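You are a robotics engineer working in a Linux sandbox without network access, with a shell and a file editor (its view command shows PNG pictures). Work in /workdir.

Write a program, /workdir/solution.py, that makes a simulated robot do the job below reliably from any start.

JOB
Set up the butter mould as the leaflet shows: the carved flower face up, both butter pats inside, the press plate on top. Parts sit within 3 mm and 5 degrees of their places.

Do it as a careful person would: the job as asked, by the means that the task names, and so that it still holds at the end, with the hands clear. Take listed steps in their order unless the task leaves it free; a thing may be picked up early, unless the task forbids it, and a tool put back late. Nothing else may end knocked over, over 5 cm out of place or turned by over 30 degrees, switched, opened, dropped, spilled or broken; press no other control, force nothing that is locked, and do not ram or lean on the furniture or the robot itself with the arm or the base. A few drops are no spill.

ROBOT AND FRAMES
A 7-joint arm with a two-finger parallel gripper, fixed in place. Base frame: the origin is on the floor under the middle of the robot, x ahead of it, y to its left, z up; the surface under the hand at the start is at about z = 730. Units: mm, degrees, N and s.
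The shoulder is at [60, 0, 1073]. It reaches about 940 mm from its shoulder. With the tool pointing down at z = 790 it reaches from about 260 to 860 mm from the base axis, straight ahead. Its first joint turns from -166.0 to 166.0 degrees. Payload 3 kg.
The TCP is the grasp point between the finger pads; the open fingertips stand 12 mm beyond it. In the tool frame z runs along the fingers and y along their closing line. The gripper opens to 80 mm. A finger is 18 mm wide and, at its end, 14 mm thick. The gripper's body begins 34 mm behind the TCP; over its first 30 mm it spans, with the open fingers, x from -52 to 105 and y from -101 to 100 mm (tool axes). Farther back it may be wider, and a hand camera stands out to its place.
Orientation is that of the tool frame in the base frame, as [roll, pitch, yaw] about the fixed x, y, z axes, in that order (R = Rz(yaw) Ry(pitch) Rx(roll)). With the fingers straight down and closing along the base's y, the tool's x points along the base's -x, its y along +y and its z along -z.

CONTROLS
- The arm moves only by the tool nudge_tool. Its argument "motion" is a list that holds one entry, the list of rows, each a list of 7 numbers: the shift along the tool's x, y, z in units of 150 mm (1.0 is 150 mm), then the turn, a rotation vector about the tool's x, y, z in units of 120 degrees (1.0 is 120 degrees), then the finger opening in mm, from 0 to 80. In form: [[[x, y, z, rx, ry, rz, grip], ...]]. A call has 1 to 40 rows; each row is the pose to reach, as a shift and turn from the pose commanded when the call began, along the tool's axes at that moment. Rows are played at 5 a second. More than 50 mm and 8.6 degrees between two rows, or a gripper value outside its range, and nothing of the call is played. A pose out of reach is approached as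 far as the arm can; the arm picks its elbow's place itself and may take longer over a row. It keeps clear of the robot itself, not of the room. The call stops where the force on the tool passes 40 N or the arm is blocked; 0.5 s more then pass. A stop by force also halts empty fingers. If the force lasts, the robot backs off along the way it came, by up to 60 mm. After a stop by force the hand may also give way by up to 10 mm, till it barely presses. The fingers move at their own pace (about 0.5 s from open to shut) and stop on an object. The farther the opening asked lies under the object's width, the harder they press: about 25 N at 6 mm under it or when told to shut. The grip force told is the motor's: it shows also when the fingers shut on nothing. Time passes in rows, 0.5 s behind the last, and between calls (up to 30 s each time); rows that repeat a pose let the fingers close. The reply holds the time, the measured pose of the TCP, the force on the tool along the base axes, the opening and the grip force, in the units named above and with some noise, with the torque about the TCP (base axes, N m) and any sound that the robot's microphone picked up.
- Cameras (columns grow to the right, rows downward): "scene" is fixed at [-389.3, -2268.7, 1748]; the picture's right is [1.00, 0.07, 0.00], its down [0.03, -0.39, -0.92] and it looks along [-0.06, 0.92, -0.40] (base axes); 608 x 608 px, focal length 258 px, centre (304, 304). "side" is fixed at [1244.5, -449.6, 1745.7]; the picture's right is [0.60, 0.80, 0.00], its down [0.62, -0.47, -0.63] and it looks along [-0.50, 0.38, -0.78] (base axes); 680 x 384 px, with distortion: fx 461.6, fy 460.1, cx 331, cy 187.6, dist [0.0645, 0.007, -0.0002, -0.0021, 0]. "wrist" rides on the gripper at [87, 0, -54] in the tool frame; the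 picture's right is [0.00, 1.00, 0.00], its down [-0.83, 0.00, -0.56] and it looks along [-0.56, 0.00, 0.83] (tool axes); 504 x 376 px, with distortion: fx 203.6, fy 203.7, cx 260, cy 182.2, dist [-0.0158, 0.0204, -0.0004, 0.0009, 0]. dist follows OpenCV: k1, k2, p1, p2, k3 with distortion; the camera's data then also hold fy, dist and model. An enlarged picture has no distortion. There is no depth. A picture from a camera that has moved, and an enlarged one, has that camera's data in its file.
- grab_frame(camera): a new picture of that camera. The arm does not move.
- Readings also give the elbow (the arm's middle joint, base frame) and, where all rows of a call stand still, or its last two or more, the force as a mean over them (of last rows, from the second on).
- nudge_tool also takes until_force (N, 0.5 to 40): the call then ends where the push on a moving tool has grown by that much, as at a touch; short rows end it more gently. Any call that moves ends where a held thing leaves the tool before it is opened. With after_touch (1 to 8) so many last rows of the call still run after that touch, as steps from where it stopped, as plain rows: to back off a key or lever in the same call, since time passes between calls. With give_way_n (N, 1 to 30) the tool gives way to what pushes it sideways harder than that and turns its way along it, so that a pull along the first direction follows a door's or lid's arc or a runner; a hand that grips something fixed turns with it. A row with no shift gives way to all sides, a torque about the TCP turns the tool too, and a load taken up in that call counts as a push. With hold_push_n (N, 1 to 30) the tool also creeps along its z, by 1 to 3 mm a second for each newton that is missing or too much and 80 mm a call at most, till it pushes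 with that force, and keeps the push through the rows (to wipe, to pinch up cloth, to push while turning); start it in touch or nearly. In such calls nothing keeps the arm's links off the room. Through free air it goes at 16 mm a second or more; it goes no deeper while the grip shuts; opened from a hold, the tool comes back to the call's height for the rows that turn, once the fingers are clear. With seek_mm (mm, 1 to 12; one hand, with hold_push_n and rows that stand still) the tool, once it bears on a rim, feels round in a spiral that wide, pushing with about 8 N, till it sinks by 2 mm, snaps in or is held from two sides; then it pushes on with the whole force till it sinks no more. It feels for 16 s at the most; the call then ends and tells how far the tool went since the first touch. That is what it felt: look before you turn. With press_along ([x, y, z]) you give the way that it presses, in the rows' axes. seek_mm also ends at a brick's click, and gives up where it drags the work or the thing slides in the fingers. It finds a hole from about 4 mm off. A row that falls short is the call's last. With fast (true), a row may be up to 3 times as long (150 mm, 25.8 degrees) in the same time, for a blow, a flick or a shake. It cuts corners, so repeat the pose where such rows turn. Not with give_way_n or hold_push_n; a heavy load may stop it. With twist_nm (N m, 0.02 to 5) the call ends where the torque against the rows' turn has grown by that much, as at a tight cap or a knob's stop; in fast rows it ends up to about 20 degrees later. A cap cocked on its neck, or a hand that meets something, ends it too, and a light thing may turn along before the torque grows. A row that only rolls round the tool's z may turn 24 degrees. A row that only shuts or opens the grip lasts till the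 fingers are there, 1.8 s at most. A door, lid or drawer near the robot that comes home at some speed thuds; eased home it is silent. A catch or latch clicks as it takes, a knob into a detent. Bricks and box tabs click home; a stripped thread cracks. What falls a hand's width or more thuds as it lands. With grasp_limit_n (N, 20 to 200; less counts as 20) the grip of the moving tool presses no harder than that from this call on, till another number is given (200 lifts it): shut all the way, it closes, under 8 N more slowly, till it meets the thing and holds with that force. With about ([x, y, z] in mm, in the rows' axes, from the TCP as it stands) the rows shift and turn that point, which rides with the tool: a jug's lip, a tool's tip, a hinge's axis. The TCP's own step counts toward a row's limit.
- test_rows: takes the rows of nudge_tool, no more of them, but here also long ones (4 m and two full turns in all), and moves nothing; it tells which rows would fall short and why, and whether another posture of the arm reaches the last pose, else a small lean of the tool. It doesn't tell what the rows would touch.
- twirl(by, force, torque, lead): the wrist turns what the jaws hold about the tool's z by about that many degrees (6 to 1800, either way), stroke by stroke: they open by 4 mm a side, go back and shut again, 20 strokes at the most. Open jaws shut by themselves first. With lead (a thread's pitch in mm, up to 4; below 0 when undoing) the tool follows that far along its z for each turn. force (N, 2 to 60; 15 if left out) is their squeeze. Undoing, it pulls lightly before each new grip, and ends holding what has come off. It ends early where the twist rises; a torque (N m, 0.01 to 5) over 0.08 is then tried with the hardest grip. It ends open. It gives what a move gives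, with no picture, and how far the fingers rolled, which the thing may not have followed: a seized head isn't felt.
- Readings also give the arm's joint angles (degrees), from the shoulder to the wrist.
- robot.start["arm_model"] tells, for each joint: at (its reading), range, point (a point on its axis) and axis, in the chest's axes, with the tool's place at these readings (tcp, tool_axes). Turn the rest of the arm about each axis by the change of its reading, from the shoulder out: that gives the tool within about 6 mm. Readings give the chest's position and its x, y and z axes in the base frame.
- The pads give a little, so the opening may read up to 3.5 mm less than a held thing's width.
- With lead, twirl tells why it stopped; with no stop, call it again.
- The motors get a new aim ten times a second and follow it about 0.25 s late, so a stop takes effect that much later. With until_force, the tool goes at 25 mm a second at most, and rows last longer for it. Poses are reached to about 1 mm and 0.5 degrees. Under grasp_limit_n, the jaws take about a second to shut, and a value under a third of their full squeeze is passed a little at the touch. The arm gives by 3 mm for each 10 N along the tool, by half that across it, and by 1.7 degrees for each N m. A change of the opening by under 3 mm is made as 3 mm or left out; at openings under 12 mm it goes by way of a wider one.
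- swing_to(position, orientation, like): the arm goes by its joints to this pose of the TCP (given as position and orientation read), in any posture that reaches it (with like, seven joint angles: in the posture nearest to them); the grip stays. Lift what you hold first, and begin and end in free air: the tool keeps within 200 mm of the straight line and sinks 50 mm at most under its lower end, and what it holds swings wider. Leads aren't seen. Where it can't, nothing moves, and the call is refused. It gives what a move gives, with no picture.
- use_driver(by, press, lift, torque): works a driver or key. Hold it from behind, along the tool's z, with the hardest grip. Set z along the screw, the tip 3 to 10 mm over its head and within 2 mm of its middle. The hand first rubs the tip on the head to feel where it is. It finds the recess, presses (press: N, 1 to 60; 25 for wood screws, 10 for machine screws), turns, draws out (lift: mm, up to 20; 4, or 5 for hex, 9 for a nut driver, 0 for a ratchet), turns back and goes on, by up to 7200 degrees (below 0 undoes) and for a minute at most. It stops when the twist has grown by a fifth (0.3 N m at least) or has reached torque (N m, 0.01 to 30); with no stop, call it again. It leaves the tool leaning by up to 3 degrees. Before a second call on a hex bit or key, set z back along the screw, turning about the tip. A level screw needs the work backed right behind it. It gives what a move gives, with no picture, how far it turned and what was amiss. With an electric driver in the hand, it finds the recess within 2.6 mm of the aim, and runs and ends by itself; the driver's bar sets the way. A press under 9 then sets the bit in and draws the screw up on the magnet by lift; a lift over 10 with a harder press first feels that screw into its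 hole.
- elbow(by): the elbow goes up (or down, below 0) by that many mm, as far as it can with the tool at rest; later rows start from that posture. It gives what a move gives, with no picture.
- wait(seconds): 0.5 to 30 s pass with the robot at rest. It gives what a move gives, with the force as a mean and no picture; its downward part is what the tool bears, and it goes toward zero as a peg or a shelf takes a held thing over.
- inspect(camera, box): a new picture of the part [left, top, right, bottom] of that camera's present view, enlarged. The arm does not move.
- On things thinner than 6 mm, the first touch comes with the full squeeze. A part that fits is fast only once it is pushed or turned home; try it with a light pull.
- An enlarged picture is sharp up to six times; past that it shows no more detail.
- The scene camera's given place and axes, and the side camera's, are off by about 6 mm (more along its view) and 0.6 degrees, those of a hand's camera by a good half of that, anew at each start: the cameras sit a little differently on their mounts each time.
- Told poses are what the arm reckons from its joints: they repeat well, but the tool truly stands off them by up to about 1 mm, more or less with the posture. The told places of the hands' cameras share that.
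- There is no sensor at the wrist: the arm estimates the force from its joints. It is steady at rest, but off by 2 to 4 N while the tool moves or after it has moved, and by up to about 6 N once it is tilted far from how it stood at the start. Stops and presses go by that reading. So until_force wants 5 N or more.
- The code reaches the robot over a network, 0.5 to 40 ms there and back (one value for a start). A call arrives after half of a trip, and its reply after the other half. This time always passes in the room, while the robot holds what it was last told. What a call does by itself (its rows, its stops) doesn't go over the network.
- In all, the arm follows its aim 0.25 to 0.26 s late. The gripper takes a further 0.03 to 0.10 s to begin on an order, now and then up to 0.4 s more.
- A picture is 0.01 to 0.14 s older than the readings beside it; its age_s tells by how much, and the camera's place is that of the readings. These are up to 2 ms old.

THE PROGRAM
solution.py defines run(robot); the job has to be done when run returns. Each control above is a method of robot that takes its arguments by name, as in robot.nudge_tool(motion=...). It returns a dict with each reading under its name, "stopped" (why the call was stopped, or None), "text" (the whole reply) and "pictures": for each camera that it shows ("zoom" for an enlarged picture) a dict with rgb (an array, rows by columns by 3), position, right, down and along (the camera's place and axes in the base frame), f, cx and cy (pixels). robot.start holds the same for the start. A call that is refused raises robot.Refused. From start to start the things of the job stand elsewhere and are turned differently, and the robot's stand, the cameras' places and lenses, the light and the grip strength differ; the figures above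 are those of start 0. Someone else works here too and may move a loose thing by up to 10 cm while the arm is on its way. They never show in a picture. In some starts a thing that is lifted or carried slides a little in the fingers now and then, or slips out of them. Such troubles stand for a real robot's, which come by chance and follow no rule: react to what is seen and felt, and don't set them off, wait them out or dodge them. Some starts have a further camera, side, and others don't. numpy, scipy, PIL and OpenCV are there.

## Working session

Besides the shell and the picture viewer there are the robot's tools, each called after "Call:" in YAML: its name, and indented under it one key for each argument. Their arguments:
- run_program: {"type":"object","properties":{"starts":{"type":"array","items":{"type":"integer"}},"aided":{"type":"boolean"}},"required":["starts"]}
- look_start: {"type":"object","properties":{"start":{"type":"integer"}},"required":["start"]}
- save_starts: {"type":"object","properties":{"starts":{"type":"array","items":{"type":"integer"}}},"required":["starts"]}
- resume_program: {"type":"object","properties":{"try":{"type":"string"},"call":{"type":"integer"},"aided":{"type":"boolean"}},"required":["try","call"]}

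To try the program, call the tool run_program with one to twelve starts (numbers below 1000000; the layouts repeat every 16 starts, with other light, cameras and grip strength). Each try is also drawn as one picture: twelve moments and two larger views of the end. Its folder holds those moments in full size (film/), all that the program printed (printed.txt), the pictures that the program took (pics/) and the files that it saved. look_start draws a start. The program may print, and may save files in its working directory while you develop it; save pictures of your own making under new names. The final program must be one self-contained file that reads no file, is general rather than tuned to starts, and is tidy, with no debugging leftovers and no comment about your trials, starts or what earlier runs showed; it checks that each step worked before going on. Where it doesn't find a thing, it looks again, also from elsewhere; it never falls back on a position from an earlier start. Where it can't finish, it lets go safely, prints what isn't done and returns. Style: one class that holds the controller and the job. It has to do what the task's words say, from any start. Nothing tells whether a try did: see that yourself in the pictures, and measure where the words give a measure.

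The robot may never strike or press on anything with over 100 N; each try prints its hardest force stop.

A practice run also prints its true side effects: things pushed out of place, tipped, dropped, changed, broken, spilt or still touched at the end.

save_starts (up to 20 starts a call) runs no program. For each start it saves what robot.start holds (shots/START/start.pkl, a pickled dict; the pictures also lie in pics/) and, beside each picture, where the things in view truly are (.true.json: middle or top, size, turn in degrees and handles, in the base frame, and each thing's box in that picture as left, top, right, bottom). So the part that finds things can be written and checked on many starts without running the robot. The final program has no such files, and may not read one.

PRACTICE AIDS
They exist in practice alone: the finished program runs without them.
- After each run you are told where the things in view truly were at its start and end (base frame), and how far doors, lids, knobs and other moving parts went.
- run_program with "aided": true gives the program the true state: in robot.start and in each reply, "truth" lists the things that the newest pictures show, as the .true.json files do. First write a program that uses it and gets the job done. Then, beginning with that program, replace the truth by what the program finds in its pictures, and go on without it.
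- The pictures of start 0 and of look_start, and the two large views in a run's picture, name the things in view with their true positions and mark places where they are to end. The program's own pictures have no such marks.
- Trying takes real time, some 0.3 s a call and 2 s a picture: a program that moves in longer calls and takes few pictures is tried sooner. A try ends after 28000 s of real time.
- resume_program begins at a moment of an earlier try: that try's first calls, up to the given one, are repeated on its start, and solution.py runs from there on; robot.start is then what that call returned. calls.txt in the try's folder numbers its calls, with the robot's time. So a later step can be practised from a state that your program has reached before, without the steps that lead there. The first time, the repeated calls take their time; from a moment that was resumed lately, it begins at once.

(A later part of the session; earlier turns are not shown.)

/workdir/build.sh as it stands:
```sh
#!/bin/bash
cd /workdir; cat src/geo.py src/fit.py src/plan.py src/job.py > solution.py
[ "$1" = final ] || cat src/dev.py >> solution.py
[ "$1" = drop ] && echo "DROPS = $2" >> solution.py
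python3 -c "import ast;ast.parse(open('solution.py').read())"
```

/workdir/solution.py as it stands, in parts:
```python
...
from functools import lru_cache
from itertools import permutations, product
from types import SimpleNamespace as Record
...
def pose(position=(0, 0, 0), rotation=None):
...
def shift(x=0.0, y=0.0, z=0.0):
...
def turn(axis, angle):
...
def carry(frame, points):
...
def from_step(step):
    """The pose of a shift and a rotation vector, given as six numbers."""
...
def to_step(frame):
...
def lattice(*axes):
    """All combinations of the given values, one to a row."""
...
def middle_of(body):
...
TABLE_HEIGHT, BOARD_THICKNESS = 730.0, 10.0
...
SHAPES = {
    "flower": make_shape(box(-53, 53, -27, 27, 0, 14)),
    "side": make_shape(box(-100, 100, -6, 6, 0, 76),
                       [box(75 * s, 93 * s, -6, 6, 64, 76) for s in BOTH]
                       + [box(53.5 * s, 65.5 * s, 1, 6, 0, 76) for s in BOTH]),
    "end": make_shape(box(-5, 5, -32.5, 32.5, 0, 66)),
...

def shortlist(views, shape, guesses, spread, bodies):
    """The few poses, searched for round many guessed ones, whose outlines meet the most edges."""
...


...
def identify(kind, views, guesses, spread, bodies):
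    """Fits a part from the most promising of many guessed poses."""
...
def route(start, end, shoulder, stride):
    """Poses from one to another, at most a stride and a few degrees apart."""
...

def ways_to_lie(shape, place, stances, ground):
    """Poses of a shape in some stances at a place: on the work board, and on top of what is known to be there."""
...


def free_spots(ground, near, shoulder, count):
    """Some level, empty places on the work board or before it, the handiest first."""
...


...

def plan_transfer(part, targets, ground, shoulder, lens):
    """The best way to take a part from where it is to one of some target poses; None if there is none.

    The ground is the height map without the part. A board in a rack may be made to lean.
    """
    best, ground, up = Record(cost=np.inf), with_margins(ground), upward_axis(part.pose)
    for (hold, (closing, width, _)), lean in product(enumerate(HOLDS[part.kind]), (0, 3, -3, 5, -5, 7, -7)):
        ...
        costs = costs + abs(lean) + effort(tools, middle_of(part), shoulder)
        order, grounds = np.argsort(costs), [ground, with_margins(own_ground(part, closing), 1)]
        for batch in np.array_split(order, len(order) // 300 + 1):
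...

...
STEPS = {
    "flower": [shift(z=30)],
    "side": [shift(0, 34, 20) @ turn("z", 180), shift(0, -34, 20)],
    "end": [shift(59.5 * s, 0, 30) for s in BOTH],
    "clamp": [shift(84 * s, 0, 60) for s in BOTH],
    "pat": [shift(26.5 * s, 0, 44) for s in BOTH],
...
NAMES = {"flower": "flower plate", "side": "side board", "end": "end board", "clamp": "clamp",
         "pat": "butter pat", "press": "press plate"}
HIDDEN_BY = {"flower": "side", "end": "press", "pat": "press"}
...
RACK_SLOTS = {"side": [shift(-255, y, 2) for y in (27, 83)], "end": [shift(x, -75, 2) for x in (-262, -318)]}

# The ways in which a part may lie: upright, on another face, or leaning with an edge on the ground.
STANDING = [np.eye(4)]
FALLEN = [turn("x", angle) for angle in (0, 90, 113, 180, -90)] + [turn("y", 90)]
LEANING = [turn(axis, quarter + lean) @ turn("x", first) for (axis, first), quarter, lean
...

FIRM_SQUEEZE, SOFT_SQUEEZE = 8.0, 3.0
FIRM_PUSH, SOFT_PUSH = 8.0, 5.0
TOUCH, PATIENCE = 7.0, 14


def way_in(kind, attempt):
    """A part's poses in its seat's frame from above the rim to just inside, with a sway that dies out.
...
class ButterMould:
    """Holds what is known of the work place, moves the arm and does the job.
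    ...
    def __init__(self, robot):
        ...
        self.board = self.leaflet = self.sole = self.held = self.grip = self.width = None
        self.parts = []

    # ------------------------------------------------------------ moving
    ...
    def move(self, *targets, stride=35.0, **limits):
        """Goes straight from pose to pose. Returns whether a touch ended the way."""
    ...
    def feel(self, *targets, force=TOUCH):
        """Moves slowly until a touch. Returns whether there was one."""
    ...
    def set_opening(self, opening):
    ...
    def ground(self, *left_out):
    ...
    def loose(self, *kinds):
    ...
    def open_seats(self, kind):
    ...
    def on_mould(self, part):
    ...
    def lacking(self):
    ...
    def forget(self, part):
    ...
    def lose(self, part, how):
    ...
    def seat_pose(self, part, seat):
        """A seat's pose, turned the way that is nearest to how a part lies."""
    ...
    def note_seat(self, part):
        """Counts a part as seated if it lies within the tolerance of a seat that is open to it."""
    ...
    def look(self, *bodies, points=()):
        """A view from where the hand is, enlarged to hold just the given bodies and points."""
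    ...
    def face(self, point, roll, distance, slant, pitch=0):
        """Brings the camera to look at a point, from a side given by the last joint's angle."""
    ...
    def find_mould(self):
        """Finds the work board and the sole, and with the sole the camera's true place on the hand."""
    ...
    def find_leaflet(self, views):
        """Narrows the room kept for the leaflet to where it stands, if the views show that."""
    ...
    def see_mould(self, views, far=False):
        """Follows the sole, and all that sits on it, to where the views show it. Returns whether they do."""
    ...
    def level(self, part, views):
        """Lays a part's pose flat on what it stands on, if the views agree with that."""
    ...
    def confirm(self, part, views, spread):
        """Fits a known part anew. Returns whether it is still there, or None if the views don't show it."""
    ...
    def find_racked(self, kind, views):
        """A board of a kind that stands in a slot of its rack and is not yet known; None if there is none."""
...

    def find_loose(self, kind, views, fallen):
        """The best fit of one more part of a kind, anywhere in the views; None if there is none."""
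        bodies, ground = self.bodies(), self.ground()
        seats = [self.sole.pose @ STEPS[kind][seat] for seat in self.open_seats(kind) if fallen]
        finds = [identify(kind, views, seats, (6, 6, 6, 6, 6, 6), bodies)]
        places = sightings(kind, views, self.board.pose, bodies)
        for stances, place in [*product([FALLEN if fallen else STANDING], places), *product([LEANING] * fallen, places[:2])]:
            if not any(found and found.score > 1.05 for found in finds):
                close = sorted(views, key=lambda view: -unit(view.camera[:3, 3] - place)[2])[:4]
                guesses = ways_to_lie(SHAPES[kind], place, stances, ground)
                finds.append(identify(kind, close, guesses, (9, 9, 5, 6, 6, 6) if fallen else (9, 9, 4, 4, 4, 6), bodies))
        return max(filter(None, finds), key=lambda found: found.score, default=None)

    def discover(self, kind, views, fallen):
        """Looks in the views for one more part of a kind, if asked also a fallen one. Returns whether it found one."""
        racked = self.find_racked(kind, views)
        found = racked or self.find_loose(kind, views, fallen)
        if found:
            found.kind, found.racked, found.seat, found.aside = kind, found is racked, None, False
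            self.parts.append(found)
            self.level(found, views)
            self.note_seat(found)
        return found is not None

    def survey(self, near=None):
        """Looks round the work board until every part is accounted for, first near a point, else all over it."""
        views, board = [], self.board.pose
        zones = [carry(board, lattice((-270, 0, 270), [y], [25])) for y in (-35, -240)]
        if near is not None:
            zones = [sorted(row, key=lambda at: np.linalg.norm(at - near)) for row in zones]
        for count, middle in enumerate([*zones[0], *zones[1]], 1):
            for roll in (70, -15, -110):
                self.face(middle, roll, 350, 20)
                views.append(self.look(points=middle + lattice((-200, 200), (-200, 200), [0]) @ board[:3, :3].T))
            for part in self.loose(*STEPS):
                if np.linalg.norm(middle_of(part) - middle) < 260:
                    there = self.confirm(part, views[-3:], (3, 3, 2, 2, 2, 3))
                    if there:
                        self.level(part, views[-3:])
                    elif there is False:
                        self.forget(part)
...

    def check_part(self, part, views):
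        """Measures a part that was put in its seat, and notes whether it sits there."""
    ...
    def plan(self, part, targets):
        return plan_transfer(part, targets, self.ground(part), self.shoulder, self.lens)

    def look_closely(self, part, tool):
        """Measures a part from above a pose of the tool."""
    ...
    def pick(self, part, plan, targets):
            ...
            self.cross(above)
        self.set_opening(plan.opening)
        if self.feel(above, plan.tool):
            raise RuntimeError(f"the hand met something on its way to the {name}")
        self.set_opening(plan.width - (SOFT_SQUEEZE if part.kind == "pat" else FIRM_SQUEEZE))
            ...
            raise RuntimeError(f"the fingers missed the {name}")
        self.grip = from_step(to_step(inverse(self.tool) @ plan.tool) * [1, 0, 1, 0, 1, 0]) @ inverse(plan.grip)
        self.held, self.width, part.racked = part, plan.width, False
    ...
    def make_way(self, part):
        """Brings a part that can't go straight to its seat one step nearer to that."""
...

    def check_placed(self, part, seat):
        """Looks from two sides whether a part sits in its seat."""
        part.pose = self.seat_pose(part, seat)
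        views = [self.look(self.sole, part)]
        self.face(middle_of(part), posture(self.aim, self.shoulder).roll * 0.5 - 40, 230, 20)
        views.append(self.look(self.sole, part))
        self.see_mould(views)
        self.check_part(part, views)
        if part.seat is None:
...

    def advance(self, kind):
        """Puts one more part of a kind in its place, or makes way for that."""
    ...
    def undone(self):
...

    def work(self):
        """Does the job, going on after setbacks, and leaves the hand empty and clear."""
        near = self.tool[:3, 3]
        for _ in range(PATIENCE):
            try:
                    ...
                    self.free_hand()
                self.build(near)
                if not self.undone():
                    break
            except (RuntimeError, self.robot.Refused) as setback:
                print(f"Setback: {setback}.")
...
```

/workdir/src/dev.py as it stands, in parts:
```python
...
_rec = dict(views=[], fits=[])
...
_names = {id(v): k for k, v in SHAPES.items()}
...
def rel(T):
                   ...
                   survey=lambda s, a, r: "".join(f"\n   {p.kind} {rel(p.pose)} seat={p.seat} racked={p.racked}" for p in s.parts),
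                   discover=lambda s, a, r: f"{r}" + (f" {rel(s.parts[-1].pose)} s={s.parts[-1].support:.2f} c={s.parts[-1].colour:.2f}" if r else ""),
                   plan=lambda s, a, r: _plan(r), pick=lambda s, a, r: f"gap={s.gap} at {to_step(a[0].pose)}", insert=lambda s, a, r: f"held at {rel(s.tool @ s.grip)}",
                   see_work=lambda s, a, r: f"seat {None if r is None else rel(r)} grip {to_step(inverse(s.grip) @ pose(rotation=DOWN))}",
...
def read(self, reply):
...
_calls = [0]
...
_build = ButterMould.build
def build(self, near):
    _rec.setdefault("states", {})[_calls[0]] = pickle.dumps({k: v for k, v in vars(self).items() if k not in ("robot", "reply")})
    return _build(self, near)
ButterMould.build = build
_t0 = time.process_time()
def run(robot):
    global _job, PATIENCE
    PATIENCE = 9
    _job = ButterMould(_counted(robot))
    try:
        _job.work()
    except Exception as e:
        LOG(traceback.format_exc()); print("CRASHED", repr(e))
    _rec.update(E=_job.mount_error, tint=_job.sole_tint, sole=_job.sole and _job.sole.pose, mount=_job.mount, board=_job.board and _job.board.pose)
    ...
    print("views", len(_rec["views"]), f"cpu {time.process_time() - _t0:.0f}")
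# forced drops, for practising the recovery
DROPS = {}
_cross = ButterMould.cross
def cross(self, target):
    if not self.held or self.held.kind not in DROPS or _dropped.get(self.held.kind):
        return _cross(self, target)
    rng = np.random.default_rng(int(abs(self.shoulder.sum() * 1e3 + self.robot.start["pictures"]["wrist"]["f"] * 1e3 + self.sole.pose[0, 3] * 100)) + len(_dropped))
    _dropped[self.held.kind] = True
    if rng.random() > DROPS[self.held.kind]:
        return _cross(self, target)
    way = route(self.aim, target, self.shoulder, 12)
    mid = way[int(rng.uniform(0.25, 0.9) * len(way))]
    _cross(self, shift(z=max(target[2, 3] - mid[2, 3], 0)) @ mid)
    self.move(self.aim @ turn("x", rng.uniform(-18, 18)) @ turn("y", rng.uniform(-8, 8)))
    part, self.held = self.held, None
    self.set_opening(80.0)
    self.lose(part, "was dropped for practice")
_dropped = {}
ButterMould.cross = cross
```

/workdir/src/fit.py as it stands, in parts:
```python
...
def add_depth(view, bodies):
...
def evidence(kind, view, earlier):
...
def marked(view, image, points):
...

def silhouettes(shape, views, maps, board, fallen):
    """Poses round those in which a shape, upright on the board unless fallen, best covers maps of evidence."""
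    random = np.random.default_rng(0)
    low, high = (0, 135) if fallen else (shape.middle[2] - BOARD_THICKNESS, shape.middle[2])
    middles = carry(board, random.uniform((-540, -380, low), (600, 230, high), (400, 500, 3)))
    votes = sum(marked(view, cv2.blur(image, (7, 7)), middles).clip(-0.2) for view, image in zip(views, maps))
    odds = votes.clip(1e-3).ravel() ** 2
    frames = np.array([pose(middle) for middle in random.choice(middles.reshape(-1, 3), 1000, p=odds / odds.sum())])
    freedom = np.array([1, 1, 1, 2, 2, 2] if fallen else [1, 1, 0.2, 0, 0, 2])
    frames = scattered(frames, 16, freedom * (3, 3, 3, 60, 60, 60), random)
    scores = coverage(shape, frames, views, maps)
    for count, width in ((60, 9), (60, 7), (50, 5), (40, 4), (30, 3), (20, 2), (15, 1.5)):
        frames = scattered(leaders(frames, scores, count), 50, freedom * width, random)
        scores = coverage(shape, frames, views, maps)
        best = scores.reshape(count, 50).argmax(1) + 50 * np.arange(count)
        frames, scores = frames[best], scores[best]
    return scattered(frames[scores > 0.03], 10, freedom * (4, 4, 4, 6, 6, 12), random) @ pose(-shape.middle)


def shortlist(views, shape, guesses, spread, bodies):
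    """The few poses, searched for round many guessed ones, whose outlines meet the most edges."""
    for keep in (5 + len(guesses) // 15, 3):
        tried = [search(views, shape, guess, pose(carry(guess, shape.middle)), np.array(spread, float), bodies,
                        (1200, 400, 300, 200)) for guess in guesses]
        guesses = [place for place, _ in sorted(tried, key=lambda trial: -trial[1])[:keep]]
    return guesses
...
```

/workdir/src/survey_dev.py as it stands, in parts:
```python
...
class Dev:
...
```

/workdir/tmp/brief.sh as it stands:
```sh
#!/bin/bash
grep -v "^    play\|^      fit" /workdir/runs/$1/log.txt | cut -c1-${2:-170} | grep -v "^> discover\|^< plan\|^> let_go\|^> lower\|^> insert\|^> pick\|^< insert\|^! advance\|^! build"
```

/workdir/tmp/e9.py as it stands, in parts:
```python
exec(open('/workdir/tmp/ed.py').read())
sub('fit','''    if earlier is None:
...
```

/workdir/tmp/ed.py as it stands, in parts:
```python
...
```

```bash
cd /workdir && export OMP_NUM_THREADS=1; cp -r src old/src_025b; cat > tmp/e10.py <<'E'
exec(open('/workdir/tmp/ed.py').read())
between('fit','def silhouettes(','def shortlist(','''def silhouettes(shape, views, maps, board, fallen):
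    """For each of a few places, poses in which a shape covers maps of evidence. It is upright unless fallen."""
    random = np.random.default_rng(0)
    low, high = (0, 135) if fallen else (shape.middle[2] - BOARD_THICKNESS, shape.middle[2])
    middles = carry(board, random.uniform((-540, -380, low), (600, 230, high), (400, 500, 3)))
    votes = sum(marked(view, cv2.blur(image, (7, 7)), middles).clip(-0.2) for view, image in zip(views, maps))
    odds = votes.clip(1e-3).ravel() ** 2
    frames = np.array([pose(middle) for middle in random.choice(middles.reshape(-1, 3), 1000, p=odds / odds.sum())])
    freedom = np.array([1, 1, 1, 2, 2, 2] if fallen else [1, 1, 0.2, 0, 0, 2])
    frames = scattered(frames, 16, freedom * (3, 3, 3, 60, 60, 60), random)
    scores = coverage(shape, frames, views, maps)
    for count, width in ((60, 9), (60, 7), (50, 5), (40, 4), (30, 3), (20, 2), (15, 1.5)):
        frames = scattered(leaders(frames, scores, count), 50, freedom * width, random)
        scores = coverage(shape, frames, views, maps)
        best = scores.reshape(count, 50).argmax(1) + 50 * np.arange(count)
        frames, scores = frames[best], scores[best]
    frames, groups = frames[scores > max(0.03, scores.max() / 4)], []
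    while len(frames):
        near = np.linalg.norm(frames[:, :3, 3] - frames[0, :3, 3], axis=1) < 45
        groups.append(scattered(frames[near], 10, freedom * (4, 4, 4, 6, 6, 12), random) @ pose(-shape.middle))
        frames = frames[~near]
    return groups


''')
between('plan','def ways_to_lie(','def free_spots(','')
between('job','''

# The ways in which a part may lie''','FIRM_SQUEEZE, SOFT','''
# The middles of the zones that are looked at, in the work board's frame: along the board, and on the table before it.
CENTRE = (0, -35, 25)
ZONES = [(x, y, 25) for y in (-35, -240) for x in (0, -270, 270)]

''')
sub('job',"        self.parts = []\n","        self.parts, self.earlier, self.failed_tools = [], {}, []\n")
between('job','    def find_loose(','    def check_part(','''    def find_loose(self, kind, views, fallen):
        """The best fit of one more part of a kind, upright or if asked also fallen; None if there is none."""
        bodies, groups = self.bodies(), []
        for view in views:
            add_depth(view, bodies)
        if kind not in RACK_SLOTS:
            maps = [evidence(kind, view, None) for view in views]
            groups += silhouettes(SHAPES[kind], views, maps, self.board.pose, fallen=False)
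        if fallen:
            maps = [evidence(kind, view, view.earlier) for view in views]
            groups += silhouettes(SHAPES[kind], views, maps, self.board.pose, fallen=True)
            groups.append([self.sole.pose @ STEPS[kind][seat] for seat in self.open_seats(kind)])
        finds = [identify(kind, views, guesses, (6, 6, 5, 5, 5, 6), bodies) for guesses in groups]
        return max(filter(None, finds), key=lambda found: found.score, default=None)

    def discover(self, views, fallen):
        """Looks in the views for the parts that are lacking, if asked also for fallen ones."""
        for kind in ("side", "end", "pat", "clamp", "flower", "press"):
            while kind in self.lacking():
                racked = self.find_racked(kind, views)
                found = racked or self.find_loose(kind, views, fallen)
                if not found:
                    break
                found.kind, found.racked, found.seat, found.aside = kind, found is racked, None, False
                self.parts.append(found)
                self.level(found, views)
                self.note_seat(found)

    def scan(self, zone):
        """Wide views of a zone from three sides. In the centre, an enlarged view of the mould follows each."""
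        views, square = [], carry(self.board.pose, zone + lattice((-200, 200), (-200, 200), [0]))
        for roll in (70, -15, -110):
            self.face(square.mean(0), roll, 340, 20)
            views.append(self.look(points=square))
            if zone == CENTRE:
                views.append(self.look(self.sole, *filter(self.on_mould, self.parts)))
        for view, earlier in zip_longest(views, self.earlier.get(zone, [])):
            view.earlier = earlier
        return views

    def remember(self, scans):
        """Keeps the views of some zones to tell later what has changed there, provided that all they show is known."""
        if not self.lacking():
            for view in chain(*scans.values()):
                add_depth(view, self.bodies())
                view.earlier = None
            self.earlier.update(scans)

    def scan_mould(self):
        """Scans the centre and follows the mould to where it stands."""
        for _ in range(2):
            views = self.scan(CENTRE)
            if self.see_mould(views[1::2]):
                return views
            self.see_mould(views[::2], far=True)
        raise RuntimeError("the mould was not found")

    def first_survey(self):
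        """Finds the mould, the parts and the leaflet."""
        views = self.find_mould()
        scans = {zone: self.scan(zone) for zone in ZONES[:3]}
        views += chain(*scans.values())
        self.discover([*chain(*scans.values())], fallen=False)
        self.find_leaflet(views)
        self.remember(scans)

    def survey(self, near):
        """Takes stock anew: at the mould, and then zone by zone, from a point outwards, until no part is lacking."""
        scans = {CENTRE: self.scan_mould()}
        near = carry(inverse(self.board.pose), near)
        zones = sorted(ZONES, key=lambda zone: np.linalg.norm(near - zone) - zone[1])
        for zone in zones:
            scans[zone] = scans.get(zone) or self.scan(zone)
            self.check_loose(carry(self.board.pose, zone), scans[zone])
            self.discover([*chain(*scans.values())], fallen=True)
            if zone == zones[0] and not self.check_built(scans[CENTRE][1::2]):
                self.discover([*chain(*scans.values())], fallen=True)
            if not self.lacking():
                break
        self.remember(scans)

    def check_loose(self, middle, views):
        """Measures the loose parts round a point anew, and forgets those that are no longer there."""
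        for part in self.loose(*STEPS):
            if np.linalg.norm(middle_of(part) - middle) < 260 and not self.on_mould(part):
                there = self.confirm(part, views, (3, 3, 2, 2, 2, 3))
                if there:
                    self.level(part, views)
                elif there is False:
                    self.forget(part)

    def check_built(self, views):
        """Checks each part on the mould that others don't hide. Returns whether all of them are still there."""
        built, count = sorted(filter(self.on_mould, self.parts), key=step_of, reverse=True), len(self.parts)
        for part in built:
            if part.seat is None or all(other.kind != HIDDEN_BY.get(part.kind) for other in built):
                self.check_part(part, views)
        return len(self.parts) == count

    def check_mould(self):
        """Looks the mould over from three sides."""
        views = self.scan_mould()
        self.check_built(views[1::2])
        self.remember({CENTRE: views})

''')
sub('job','''def way_in(kind''','''def step_of(part):
    return list(STEPS).index(part.kind)


def way_in(kind''')
between('job','    def check_placed(','    def advance(','''    def check_placed(self, part, seat):
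        """Looks whether a part sits in its seat."""
        part.pose = self.seat_pose(part, seat)
        self.check_mould()
        if part.seat is None:
            raise RuntimeError(f"the {NAMES[part.kind]} does not sit in its place")

''')
sub('job','''        for part in self.loose(*STEPS):
            if part.kind != kind and self.on_mould(part):
                return self.make_way(part)
''','''        for part in sorted(self.loose(*STEPS), key=step_of, reverse=True):
            if part.kind != kind and self.on_mould(part):
                self.make_way(part)
                return self.check_mould()
''')
between('job','    def build(','    def work(','''    def build(self, near):
        """Takes stock and does the steps that are left."""
        if not self.sole:
            self.first_survey()
        if self.lacking() or near is not None:
            self.survey(self.tool[:3, 3] if near is None else near)
        for _ in range(30):
            if not self.undone():
                return
            self.advance(self.undone()[0])
        raise RuntimeError("the work makes no headway")

''')
sub('job',"        near = self.tool[:3, 3]\n        for _ in range(PATIENCE)","        near = None\n        for _ in range(PATIENCE)")
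sub('job',"""                self.build(near)
                if not self.undone():
                    break
""","""                self.build(near)
                break
""")
sub('geo',"from itertools import permutations, product","from itertools import chain, permutations, product, zip_longest")
# no identical repeats
sub('job',"self.ground(part), self.shoulder, self.lens)\n\n    def look_closely","self.ground(part), self.shoulder, self.lens, self.failed_tools)\n\n    def look_closely")
sub('plan','def plan_transfer(part, targets, ground, shoulder, lens):','def plan_transfer(part, targets, ground, shoulder, lens, failed_tools=()):')
sub('plan','''A board in a rack may be made to lean.
''','''A board in a rack may be made to lean.
    Tool poses like those that have failed before cost more.
''')
sub('plan','''        order, grounds = np.argsort''','''        for failed in failed_tools:
            costs += 4 * np.exp(-(np.square((tools - failed)[:, :3] / (0.4, 0.4, 0.4, 20)).sum((1, 2))))
        order, grounds = np.argsort''')
sub('job','''        self.set_opening(plan.opening)
        if self.feel(above, plan.tool):''','''        self.set_opening(plan.opening)
        self.failed_tools.append(plan.tool)
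        if self.feel(above, plan.tool):''')
sub('job','''        self.grip = from_step(to_step(inverse(self.tool) @ plan.tool)''','''        self.failed_tools.pop()
        self.grip = from_step(to_step(inverse(self.tool) @ plan.tool)''')
sub('job',"TOUCH, PATIENCE = 7.0, 14","TOUCH, PATIENCE = 7.0, 20")
# dev
sub('dev','''                   discover=lambda s, a, r: f"{r}" + (f" {rel(s.parts[-1].pose)} s={s.parts[-1].support:.2f} c={s.parts[-1].colour:.2f}" if r else ""),
''','''                   first_survey=lambda s, a, r: "".join(f"\\n   {p.kind} {rel(p.pose)} seat={p.seat} racked={p.racked}" for p in s.parts),
                   find_loose=lambda s, a, r: f"{a[0]} " + (f"{rel(r.pose)} mid {middle_of(r)} s={r.support:.2f} c={r.colour:.2f} e={r.error:.2f} n={r.points}" if r else "None"),
''')
sub('dev','''if k not in ("robot", "reply")})''','''if k not in ("robot", "reply", "earlier")})
    _rec.setdefault("earlier", {})[_calls[0]] = {z: [(v.id, v.camera, v.bodies) for v in vs] for z, vs in self.earlier.items()}''')
s=open('/workdir/src/dev.py').read()
s=s.replace('''_t0 = time.process_time()
''','''_remember = ButterMould.remember
def remember(self, scans):
    _remember(self, scans)
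    for v in chain(*scans.values()):
        v.bodies = [(_names.get(id(b.shape)), b.pose.copy()) for b in self.bodies()]
ButterMould.remember = remember
_find_loose = ButterMould.find_loose
def find_loose(self, kind, views, fallen):
    if fallen:
        _rec.setdefault("searches", []).append(dict(kind=kind, call=_calls[0], state=pickle.dumps({k: v for k, v in vars(self).items() if k not in ("robot", "reply", "earlier")}),
            views=[(v.id, v.camera, v.earlier and (v.earlier.id, v.earlier.camera, v.earlier.bodies)) for v in views]))
    return _find_loose(self, kind, views, fallen)
ButterMould.find_loose = find_loose
_t0 = time.process_time()
''')
i=s.index('# forced drops')
s=s[:i]+'''# forced drops, for practising the recovery
DROPS, FAR = {}, 0.3
_cross = ButterMould.cross
def cross(self, target):
    if not self.held or self.held.kind not in DROPS or _dropped.get(self.held.kind):
        return _cross(self, target)
    rng = np.random.default_rng(int(abs(self.shoulder.sum() * 1e3 + self.robot.start["pictures"]["wrist"]["f"] * 1e3 + self.sole.pose[0, 3] * 100)) + len(_dropped))
    _dropped[self.held.kind] = True
    if rng.random() > DROPS[self.held.kind]:
        return _cross(self, target)
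    way = route(self.aim, target, self.shoulder, 12)
    share = rng.uniform(0.25, 0.9) if rng.random() < FAR else rng.uniform(0, 0.25)
    mid = way[int(share * len(way))]
    _cross(self, shift(z=max(target[2, 3] - mid[2, 3], 0)) @ mid)
    self.move(self.aim @ turn("x", rng.uniform(-15, 15)) @ turn("y", rng.uniform(-8, 8)))
    part, self.held = self.held, None
    self.set_opening(80.0)
    self.lose(part, "was dropped for practice")
_dropped = {}
ButterMould.cross = cross
'''
s=s.replace("PATIENCE = 9","PATIENCE = 10")
open('/workdir/src/dev.py','w').write(s)
E
python3 tmp/e10.py && ./build.sh drop "dict(end=1, clamp=1)" && python3 -m pyflakes solution.py 2>&1 | head; sed -i 's/grep -v "^> discover/grep -v "^> find_loose\\|^> discover/' tmp/brief.sh
```

```text
python3.13: No module named pyflakes
```

Call:
run_program:
  starts: [16,17,19,22]

```text
start 16: the program ran to its end; ended at 1501 s after 715 calls; force stops 0; side effects: none; picture: runs/026_start16/film.png
truly, at the start (base frame, mm): carved flower plate middle [855.0, -140.0, 747.0], turned 170.0 degrees; grooved side board middle [787.0, 295.0, 780.0], turned -90.0 degrees; dark end board middle [685.0, 358.0, 775.0], turned -90.0 degrees; red clamp middle [591.0, -194.0, 756.0], turned 22.0 degrees; butter pat middle [663.0, -246.0, 761.0], turned -107.0 degrees; grooved side board middle [843.0, 295.0, 780.0], turned -90.0 degrees; dark end board middle [685.0, 302.0, 775.0], turned -90.0 degrees; red clamp middle [669.0, -343.0, 761.0], turned -132.0 degrees; butter pat middle [750.0, -144.0, 761.0], turned -141.0 degrees; knobbed press plate middle [824.0, -301.0, 767.0], turned -14.0 degrees
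truly, at the end (base frame, mm): carved flower plate middle [748.0, 41.0, 777.0], turned -90.0 degrees; grooved side board middle [714.0, 41.0, 798.0], turned -90.0 degrees; dark end board middle [747.0, -18.0, 803.0], turned -90.0 degrees; red clamp middle [493.0, -109.0, 738.0], turned 0.0 degrees; butter pat middle [663.0, -246.0, 761.0], turned -107.0 degrees; grooved side board middle [782.0, 41.0, 798.0], turned 90.0 degrees; dark end board middle [748.0, 100.0, 802.0], turned 90.0 degrees; red clamp middle [747.0, -43.0, 826.0], turned -90.0 degrees; butter pat middle [750.0, -144.0, 761.0], turned -141.0 degrees; knobbed press plate middle [824.0, -301.0, 767.0], turned -14.0 degrees; breakfast tray middle [585.0, -250.0, 580.0], turned -90.0 degrees; butter mould sole middle [748.0, 40.0, 758.0], turned -90.0 degrees; blue work board middle [760.0, 40.0, 743.0], turned -90.0 degrees
truly, parts that move: pink tartlet box right side turns from 90 (shut) to 0 (open) degrees: 0 at the start, 0 to 0 on the way, 0 at the end
Setback: the end board was dropped for practice.
Setback: the hand met something on its way to the end board.
Setback: a side board is out of place.
Setback: a side board is out of place.
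Setback: the clamp was dropped for practice.
Setback: the clamp did not stay where it was put.
Setback: the clamp did not stay where it was put.
Setback: the clamp did not stay where it was put.
Setback: the clamp did not stay where it was put.
Setback: the clamp did not stay where it was put.
Not done: clamp, butter pat, press plate
views 214 cpu 487

start 17: the program ran to its end; ended at 789 s after 415 calls; force stops 0; side effects: none; picture: runs/026_start17/film.png
truly, at the start (base frame, mm): carved flower plate middle [647.0, 470.0, 747.0], turned -45.0 degrees; grooved side board middle [277.0, 765.0, 780.0], turned -45.0 degrees; dark end board middle [160.0, 738.0, 775.0], turned -45.0 degrees; red clamp middle [527.0, 257.0, 761.0], turned -111.0 degrees; butter pat middle [513.0, 377.0, 761.0], turned 130.0 degrees; grooved side board middle [316.0, 805.0, 780.0], turned -45.0 degrees; dark end board middle [200.0, 698.0, 775.0], turned -45.0 degrees; red clamp middle [717.0, 297.0, 761.0], turned 119.0 degrees; butter pat middle [558.0, 441.0, 761.0], turned -109.0 degrees; knobbed press plate middle [783.0, 399.0, 767.0], turned 167.0 degrees; butter mould sole middle [431.0, 559.0, 758.0], turned -45.0 degrees; blue work board middle [438.0, 566.0, 743.0], turned -45.0 degrees; breakfast tray middle [520.0, 237.0, 580.0], turned -45.0 degrees
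truly, at the end (base frame, mm): carved flower plate middle [431.0, 559.0, 777.0], turned 135.0 degrees; grooved side board middle [407.0, 535.0, 798.0], turned -45.0 degrees; dark end board middle [473.0, 517.0, 803.0], turned -45.0 degrees; red clamp middle [527.0, 257.0, 761.0], turned -111.0 degrees; butter pat middle [512.0, 377.0, 761.0], turned 130.0 degrees; grooved side board middle [455.0, 583.0, 798.0], turned 135.0 degrees; dark end board middle [119.0, 426.0, 735.0], turned 0.0 degrees; red clamp middle [717.0, 297.0, 761.0], turned 119.0 degrees; butter pat middle [558.0, 441.0, 761.0], turned -109.0 degrees; knobbed press plate middle [783.0, 399.0, 767.0], turned 167.0 degrees; butter mould sole middle [431.0, 559.0, 758.0], turned -45.0 degrees; blue work board middle [438.0, 566.0, 743.0], turned -45.0 degrees; butter mould leaflet middle [655.0, 735.0, 863.0], turned -46.0 degrees
Setback: the end board was dropped for practice.
Setback: there is no way to take the end board.
Setback: there is no way to take the end board.
Setback: there is no way to take the end board.
Setback: there is no way to take the end board.
Setback: there is no way to take the end board.
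Setback: there is no way to take the end board.
Setback: there is no way to take the end board.
Setback: there is no way to take the end board.
Setback: there is no way to take the end board.
Not done: end board, clamp, butter pat, press plate
views 136 cpu 213

start 19: the program ran to its end; ended at 1510 s after 690 calls; force stops 0; side effects: none; picture: runs/026_start19/film.png
truly, at the start (base frame, mm): carved flower plate middle [682.0, 435.0, 747.0], turned -45.0 degrees; grooved side board middle [313.0, 730.0, 780.0], turned -45.0 degrees; dark end board middle [196.0, 702.0, 775.0], turned -45.0 degrees; red clamp middle [588.0, 320.0, 766.0], turned 40.0 degrees; butter pat middle [498.0, 266.0, 751.0], turned -145.0 degrees; grooved side board middle [352.0, 769.0, 780.0], turned -45.0 degrees; dark end board middle [235.0, 663.0, 775.0], turned -45.0 degrees; red clamp middle [679.0, 240.0, 766.0], turned -45.0 degrees; butter pat middle [626.0, 371.0, 761.0], turned -45.0 degrees; knobbed press plate middle [817.0, 378.0, 767.0], turned -49.0 degrees; breakfast tray middle [555.0, 202.0, 580.0], turned -45.0 degrees
truly, at the end (base frame, mm): carved flower plate middle [466.0, 523.0, 777.0], turned 135.0 degrees; grooved side board middle [443.0, 499.0, 798.0], turned -45.0 degrees; dark end board middle [424.0, 565.0, 803.0], turned 135.0 degrees; red clamp middle [525.0, 464.0, 826.0], turned 136.0 degrees; butter pat middle [498.0, 266.0, 751.0], turned -145.0 degrees; grooved side board middle [490.0, 548.0, 798.0], turned 135.0 degrees; dark end board middle [508.0, 482.0, 803.0], turned -45.0 degrees; red clamp middle [479.0, 114.0, 738.0], turned -91.0 degrees; butter pat middle [626.0, 371.0, 761.0], turned -45.0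 degrees; knobbed press plate middle [817.0, 378.0, 767.0], turned -49.0 degrees; breakfast tray middle [555.0, 202.0, 580.0], turned -45.0 degrees; butter mould sole middle [467.0, 523.0, 758.0], turned -45.0 degrees; blue work board middle [474.0, 530.0, 743.0], turned -45.0 degrees
truly, parts that move: pink tartlet box lid turns from 90 (shut) to 0 (open) degrees: 0 at the start, 0 to 0 on the way, 0 at the end
Setback: the end board was dropped for practice.
Setback: the clamp was dropped for practice.
Setback: the clamp did not stay where it was put.
Setback: the clamp did not stay where it was put.
Setback: the clamp did not stay where it was put.
Setback: the clamp did not stay where it was put.
Setback: the clamp did not stay where it was put.
Setback: the clamp is no longer where it was.
Setback: the clamp did not stay where it was put.
Setback: the clamp did not stay where it was put.
Not done: clamp, butter pat, press plate
views 198 cpu 604

start 22: the program ran to its end; ended at 1560 s after 719 calls; force stops 0; side effects: none; picture: runs/026_start22/film.png
truly, at the start (base frame, mm): carved flower plate middle [728.0, -14.0, 747.0], turned 89.0 degrees; grooved side board middle [687.0, 445.0, 780.0], turned -90.0 degrees; dark end board middle [585.0, 508.0, 775.0], turned -90.0 degrees; red clamp middle [535.0, -106.0, 761.0], turned 117.0 degrees; butter pat middle [568.0, -20.0, 761.0], turned 11.0 degrees; grooved side board middle [743.0, 445.0, 780.0], turned -90.0 degrees; dark end board middle [585.0, 452.0, 775.0], turned -90.0 degrees; red clamp middle [620.0, -142.0, 766.0], turned -2.0 degrees; butter pat middle [655.0, -30.0, 761.0], turned -90.0 degrees; knobbed press plate middle [713.0, -195.0, 767.0], turned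 61.0 degrees; butter mould sole middle [650.0, 190.0, 758.0], turned -90.0 degrees; blue work board middle [660.0, 190.0, 743.0], turned -90.0 degrees
truly, at the end (base frame, mm): carved flower plate middle [650.0, 190.0, 777.0], turned 90.0 degrees; grooved side board middle [616.0, 189.0, 798.0], turned -90.0 degrees; dark end board middle [650.0, 131.0, 803.0], turned -90.0 degrees; red clamp middle [650.0, 106.0, 826.0], turned 90.0 degrees; butter pat middle [568.0, -18.0, 761.0], turned 10.0 degrees; grooved side board middle [684.0, 189.0, 798.0], turned 90.0 degrees; dark end board middle [649.0, 249.0, 803.0], turned 90.0 degrees; red clamp middle [498.0, -124.0, 745.0], turned -180.0 degrees; butter pat middle [655.0, -30.0, 761.0], turned -90.0 degrees; knobbed press plate middle [713.0, -195.0, 766.0], turned 61.0 degrees; butter mould sole middle [650.0, 190.0, 758.0], turned -90.0 degrees; breakfast tray middle [485.0, -100.0, 580.0], turned -90.0 degrees; blue work board middle [660.0, 190.0, 743.0], turned -90.0 degrees; butter mould leaflet middle [933.0, 95.0, 863.0], turned -92.0 degrees
truly, parts that move: pink tartlet box right side turns from 90 (shut) to 0 (open) degrees: 0 at the start, 0 to 0 on the way, 0 at the end; pink tartlet box right lid wing turns from 90 (shut) to 0 (open) degrees: 0 at the start, 0 to 0 on the way, 0 at the end
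Setback: the end board was dropped for practice.
Setback: there is no way to take the end board.
Setback: there is no way to take the end board.
Setback: the clamp was dropped for practice.
Setback: the clamp is no longer where it was.
Setback: the clamp is no longer where it was.
Setback: the clamp did not stay where it was put.
Setback: the clamp did not stay where it was put.
Setback: the clamp did not stay where it was put.
Setback: the clamp did not stay where it was put.
Not done: clamp, butter pat, press plate
views 207 cpu 540
```

```bash
cd /workdir && bash tmp/brief.sh 026_start16 190 | sed -n '/clamp was dropped for practice/,$p' | grep -v "misfit\|^   [sfpe]" | head -70
```

```text
! insert: RuntimeError('the clamp was dropped for practice')
> build  t=881 call=474 cpu=160
> survey  t=881 call=474 cpu=160
< find_loose clamp [ 150.53 -120.88    7.55   93.75  -58.51   90.75] mid [ 603.67 -122.69  745.4 ] s=0.88 c=1.00 e=0.55 n=1139
< survey 
   clamp [381.23 -78.18  -5.59   4.38   7.42 137.94] seat=None racked=False
   clamp [ 150.53 -120.88    7.55   93.75  -58.51   90.75] seat=None racked=False
> advance clamp t=910 call=496 cpu=184
< pick gap=15.5 at [ 666.59 -342.21  735.24    6.35    2.92   47.78]
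< see_work seat [83.73 -0.22 60.    0.    0.    0.15] grip [  0.71  -0.1   50.97  -5.17  -4.98 -89.76]
< see_work seat [83.81 -0.18 60.    0.   -0.    0.16] grip [  0.43  -0.31  51.05  -5.02  -4.71 -89.73]
< see_work seat [83.76 -0.21 60.    0.    0.    0.08] grip [  0.67  -0.14  51.03  -5.04  -4.8  -89.62]
< see_work seat [83.86 -0.22 60.   -0.    0.    0.18] grip [  0.49   0.61  50.36  -5.73  -5.61 -89.46]
< lower True [  83.72    0.43   59.32    0.51   -1.28 -179.94]
> check_placed clamp 0 t=993 call=520 cpu=187
> check_mould t=993 call=520 cpu=187
> advance clamp t=1006 call=532 cpu=189
> make_way clamp t=1006 call=532 cpu=189
> carry_aside clamp  t=1006 call=532 cpu=189
< carry_aside False
> carry_aside clamp  t=1006 call=532 cpu=191
< pick gap=27.4 at [ 625.61 -111.67  747.7    20.21  -94.34   26.39]
> set_down   t=1057 call=540 cpu=230
! set_down: RuntimeError('the clamp did not stay where it was put')
! carry_aside: RuntimeError('the clamp did not stay where it was put')
! make_way: RuntimeError('the clamp did not stay where it was put')
> build  t=1076 call=549 cpu=231
> survey  t=1076 call=549 cpu=231
< find_loose clamp [ 152.31 -278.7    -1.14  -67.5   -72.9   -63.98] mid [ 494.03 -107.48  737.82] s=0.90 c=1.00 e=0.62 n=638
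< survey 
   clamp [ 84.   0.  60.   0.   0. 180.] seat=0 racked=False
   clamp [ 152.31 -278.38   -2.4   -65.62  -71.62  -65.24] seat=None racked=False
> advance clamp t=1110 call=572 cpu=252
> make_way clamp t=1110 call=572 cpu=252
> carry_aside clamp  t=1110 call=572 cpu=252
< carry_aside False
> carry_aside clamp  t=1110 call=572 cpu=255
< pick gap=27.8 at [ 468.18 -111.39  737.8  -124.97   -4.94 -124.97]
> set_down   t=1160 call=580 cpu=295
! set_down: RuntimeError('the clamp did not stay where it was put')
! carry_aside: RuntimeError('the clamp did not stay where it was put')
! make_way: RuntimeError('the clamp did not stay where it was put')
> build  t=1184 call=590 cpu=295
> survey  t=1184 call=590 cpu=295
< find_loose clamp [ 140.4  -233.67   -3.27   96.19  -40.64  102.03] mid [ 494.25 -116.08  738.  ] s=0.90 c=1.00 e=0.57 n=626
< survey 
   clamp [ 84.   0.  60.   0.   0. 180.] seat=0 racked=False
   clamp [ 140.47 -233.67   -1.61   99.82  -42.71   99.78] seat=None racked=False
> advance clamp t=1218 call=613 cpu=317
> make_way clamp t=1218 call=613 cpu=317
> carry_aside clamp  t=1218 call=613 cpu=317
< carry_aside False
> carry_aside clamp  t=1218 call=613 cpu=319
< pick gap=27.4 at [ 513.25 -100.77  737.86   33.5   -85.4    33.5 ]
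> set_down   t=1267 call=621 cpu=358
! set_down: RuntimeError('the clamp did not stay where it was put')
! carry_aside: RuntimeError('the clamp did not stay where it was put')
! make_way: RuntimeError('the clamp did not stay where it was put')
> build  t=1287 call=630 cpu=358
> survey  t=1287 call=630 cpu=358
< find_loose clamp [ 155.33 -283.47   -0.74  -65.72  -74.27  -62.33] mid [ 489.2  -109.59  738.15] s=0.92 c=1.00 e=0.59 n=610
< survey 
   clamp [ 84.  -0.  60.  -0.   0. 180.] seat=0 racked=False
   clamp [ 155.23 -283.28   -2.14  -64.    -72.57  -63.57] seat=None racked=False
> advance clamp t=1321 call=654 cpu=380
> make_way clamp t=1321 call=654 cpu=380
> carry_aside clamp  t=1321 call=654 cpu=380
< carry_aside False
> carry_aside clamp  t=1321 call=654 cpu=383
< pick gap=27.4 at [ 463.08 -114.65  738.   -123.84   -7.23 -123.84]
```

View /workdir/runs/026_start16/film.png

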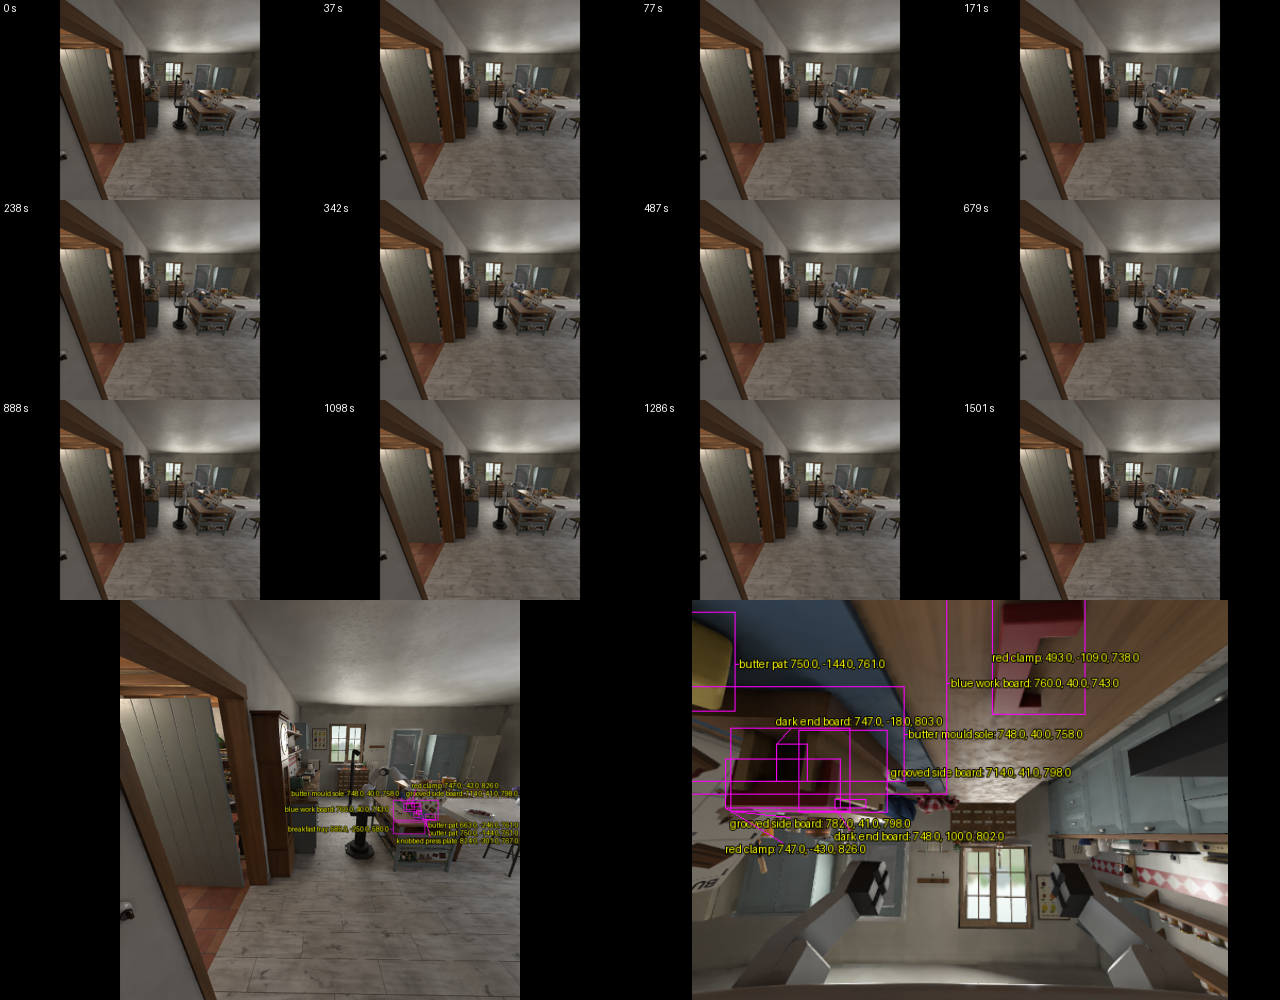

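```bash
cd /workdir && grep -v "fit#.* clamp v \[.*,\|^> find_loose" runs/026_start16/log.txt | sed -n '/> carry_aside clamp  t=1110 call=572 cpu=255/,/> build  t=1184/p' | cut -c1-220
```

```text
> carry_aside clamp  t=1110 call=572 cpu=255
< plan cost=7.86 grip=[  9.5    7.    38.    41.77 100.84 100.84] w=28 open=52.0 rel=40 target=[ 192.28 -198.68   42.44   84.8    35.56   35.2 ]
> pick clamp   t=1110 call=572 cpu=293
    play 20 [ 201.95 -169.56  174.32] err [0.58 0.39 0.22] gap=79.9 g=0.0 F=[0.8, 0.2, -0.4] str=510 J=[-23, 19, -2, 117, 30, 64, -15] 
    play 9 [ 156.27 -239.91  119.83] err [ 0.24 -0.3  -0.28] gap=79.9 g=0.1 F=[0.2, 1.3, -1.0] str=460 J=[-21, 20, -6, 128, 43, 67, 29] 
    play 10 u [ 156.09 -239.75   60.83] err [ 0.19 -0.   -0.27] gap=79.9 g=0.2 F=[1.3, 1.3, 0.8] str=469 J=[-22, 28, -5, 126, 46, 63, 24] 
      fit#428 clamp v [175] [ 154.32 -278.64   -1.74  -66.14  -71.09  -64.61] d [ 0.67  1.98 -0.44 -0.05 -0.1   0.83] s=0.96 e=0.15 n=134
      fit#429 clamp v [175] [ 154.22 -278.64   -2.17  -65.63  -71.61  -65.26] d [ 0.09 -0.1   0.01  0.02  0.    0.  ] s=0.96 e=0.17 n=134
< plan cost=7.28 grip=[  8.     7.    38.    41.77 100.84 100.84] w=28 open=52.0 rel=40 target=[ 192.28 -198.68   42.44   84.8    35.56   35.2 ]
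    play 4 [ 156.09 -239.85   60.93] err [ 0.21 -0.1  -0.25] gap=52.2 g=0.0 F=[1.2, 1.2, 0.8] str=469 J=[-22, 28, -5, 126, 46, 63, 24] 
    play 11 u [ 157.32 -240.46    5.53] err [ 0.21 -0.27  0.49] gap=52.2 g=0.0 F=[0.3, 1.2, -1.3] str=484 J=[-22, 36, -4, 122, 48, 59, 20] 
    play 4 [ 157.32 -240.26    5.72] err [0.28 0.01 0.19] gap=27.8 g=33.1 F=[0.1, 1.2, -1.8] str=485 J=[-22, 36, -4, 122, 48, 59, 20] 
    play 5 [ 156.98 -240.42   23.13] err [ 0.06 -0.16  0.85] gap=27.8 g=32.6 F=[-0.6, 1.7, -4.8] str=480 J=[-22, 34, -4, 123, 47, 60, 21] 
< pick gap=27.8 at [ 468.18 -111.39  737.8  -124.97   -4.94 -124.97]
> set_down   t=1160 call=580 cpu=295
    play 20 [ 182.87 -232.45  143.73] err [-0.09 -0.44 -0.11] gap=27.8 g=32.4 F=[-1.1, 0.7, -2.5] str=500 J=[-27, 22, 0, 119, 29, 75, -39] 
    play 20 [ 215.26 -222.69  143.6 ] err [0.05 0.07 0.29] gap=27.4 g=32.9 F=[-0.2, 0.9, -2.0] str=557 J=[-38, 30, 12, 106, 12, 85, -133] 
    play 6 [ 225.22 -219.37  144.07] err [-0.13 -0.09 -0.27] gap=27.4 g=32.6 F=[0.5, 2.4, -2.3] str=574 J=[-41, 33, 16, 102, 6, 89, -161] 
    play 12 u [ 225.7  -219.53   73.76] err [ 0.52  0.4  -0.32] gap=27.4 g=32.7 F=[-0.6, 0.6, -1.4] str=576 J=[-40, 41, 15, 101, 5, 82, -162] 
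      fit#430 clamp v [176] [ 193.31 -198.04   67.49   84.98   35.55   35.3 ] d [ 0.55  0.17 -0.14  0.07 -0.07  0.02] s=0.94 e=0.26 n=79
      fit#431 clamp v [176] [ 193.06 -198.34   67.49   85.22   35.16   35.77] d [ 0.17  0.16 -0.11  0.1  -0.04  0.61] s=0.90 e=0.26 n=79
    play 6 u [ 224.43 -220.     49.37] err [-3.98 -0.27 -3.92] gap=27.4 g=32.6 F=[2.0, 0.6, -1.6] str=578 J=[-40, 44, 15, 100, 4, 80, -162] stopped in row 7: the force on the tool changed by as much a
> let_go  t=1177 call=586 cpu=295
    play 4 [ 224.53 -219.9    49.37] err [ 0.1 -0.  -0.1] gap=39.6 g=0.0 F=[2.3, 0.7, -2.7] str=579 J=[-40, 44, 15, 100, 4, 80, -162] 
    play 12 [ 224.64 -219.84  115.57] err [0.29 0.   0.35] gap=39.6 g=0.1 F=[1.3, 0.7, -5.5] str=573 J=[-41, 36, 16, 102, 6, 86, -161] 
    play 3 [ 225.17 -219.13  160.87] err [ 0.49 -0.14 -0.47] gap=79.5 g=0.1 F=[-0.1, 1.0, -2.9] str=575 J=[-41, 32, 17, 101, 6, 90, -161] 
      fit#432 clamp v [177] [ 189.6  -198.07   48.33   92.35   36.65   36.38] d [-1.44  5.27 -2.06  6.92  0.65  2.85] s=0.47 e=0.49 n=123
! set_down: RuntimeError('the clamp did not stay where it was put')
! carry_aside: RuntimeError('the clamp did not stay where it was put')
! make_way: RuntimeError('the clamp did not stay where it was put')
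! advance: RuntimeError('the clamp did not stay where it was put')
! build: RuntimeError('the clamp did not stay where it was put')
> build  t=1184 call=590 cpu=295
```

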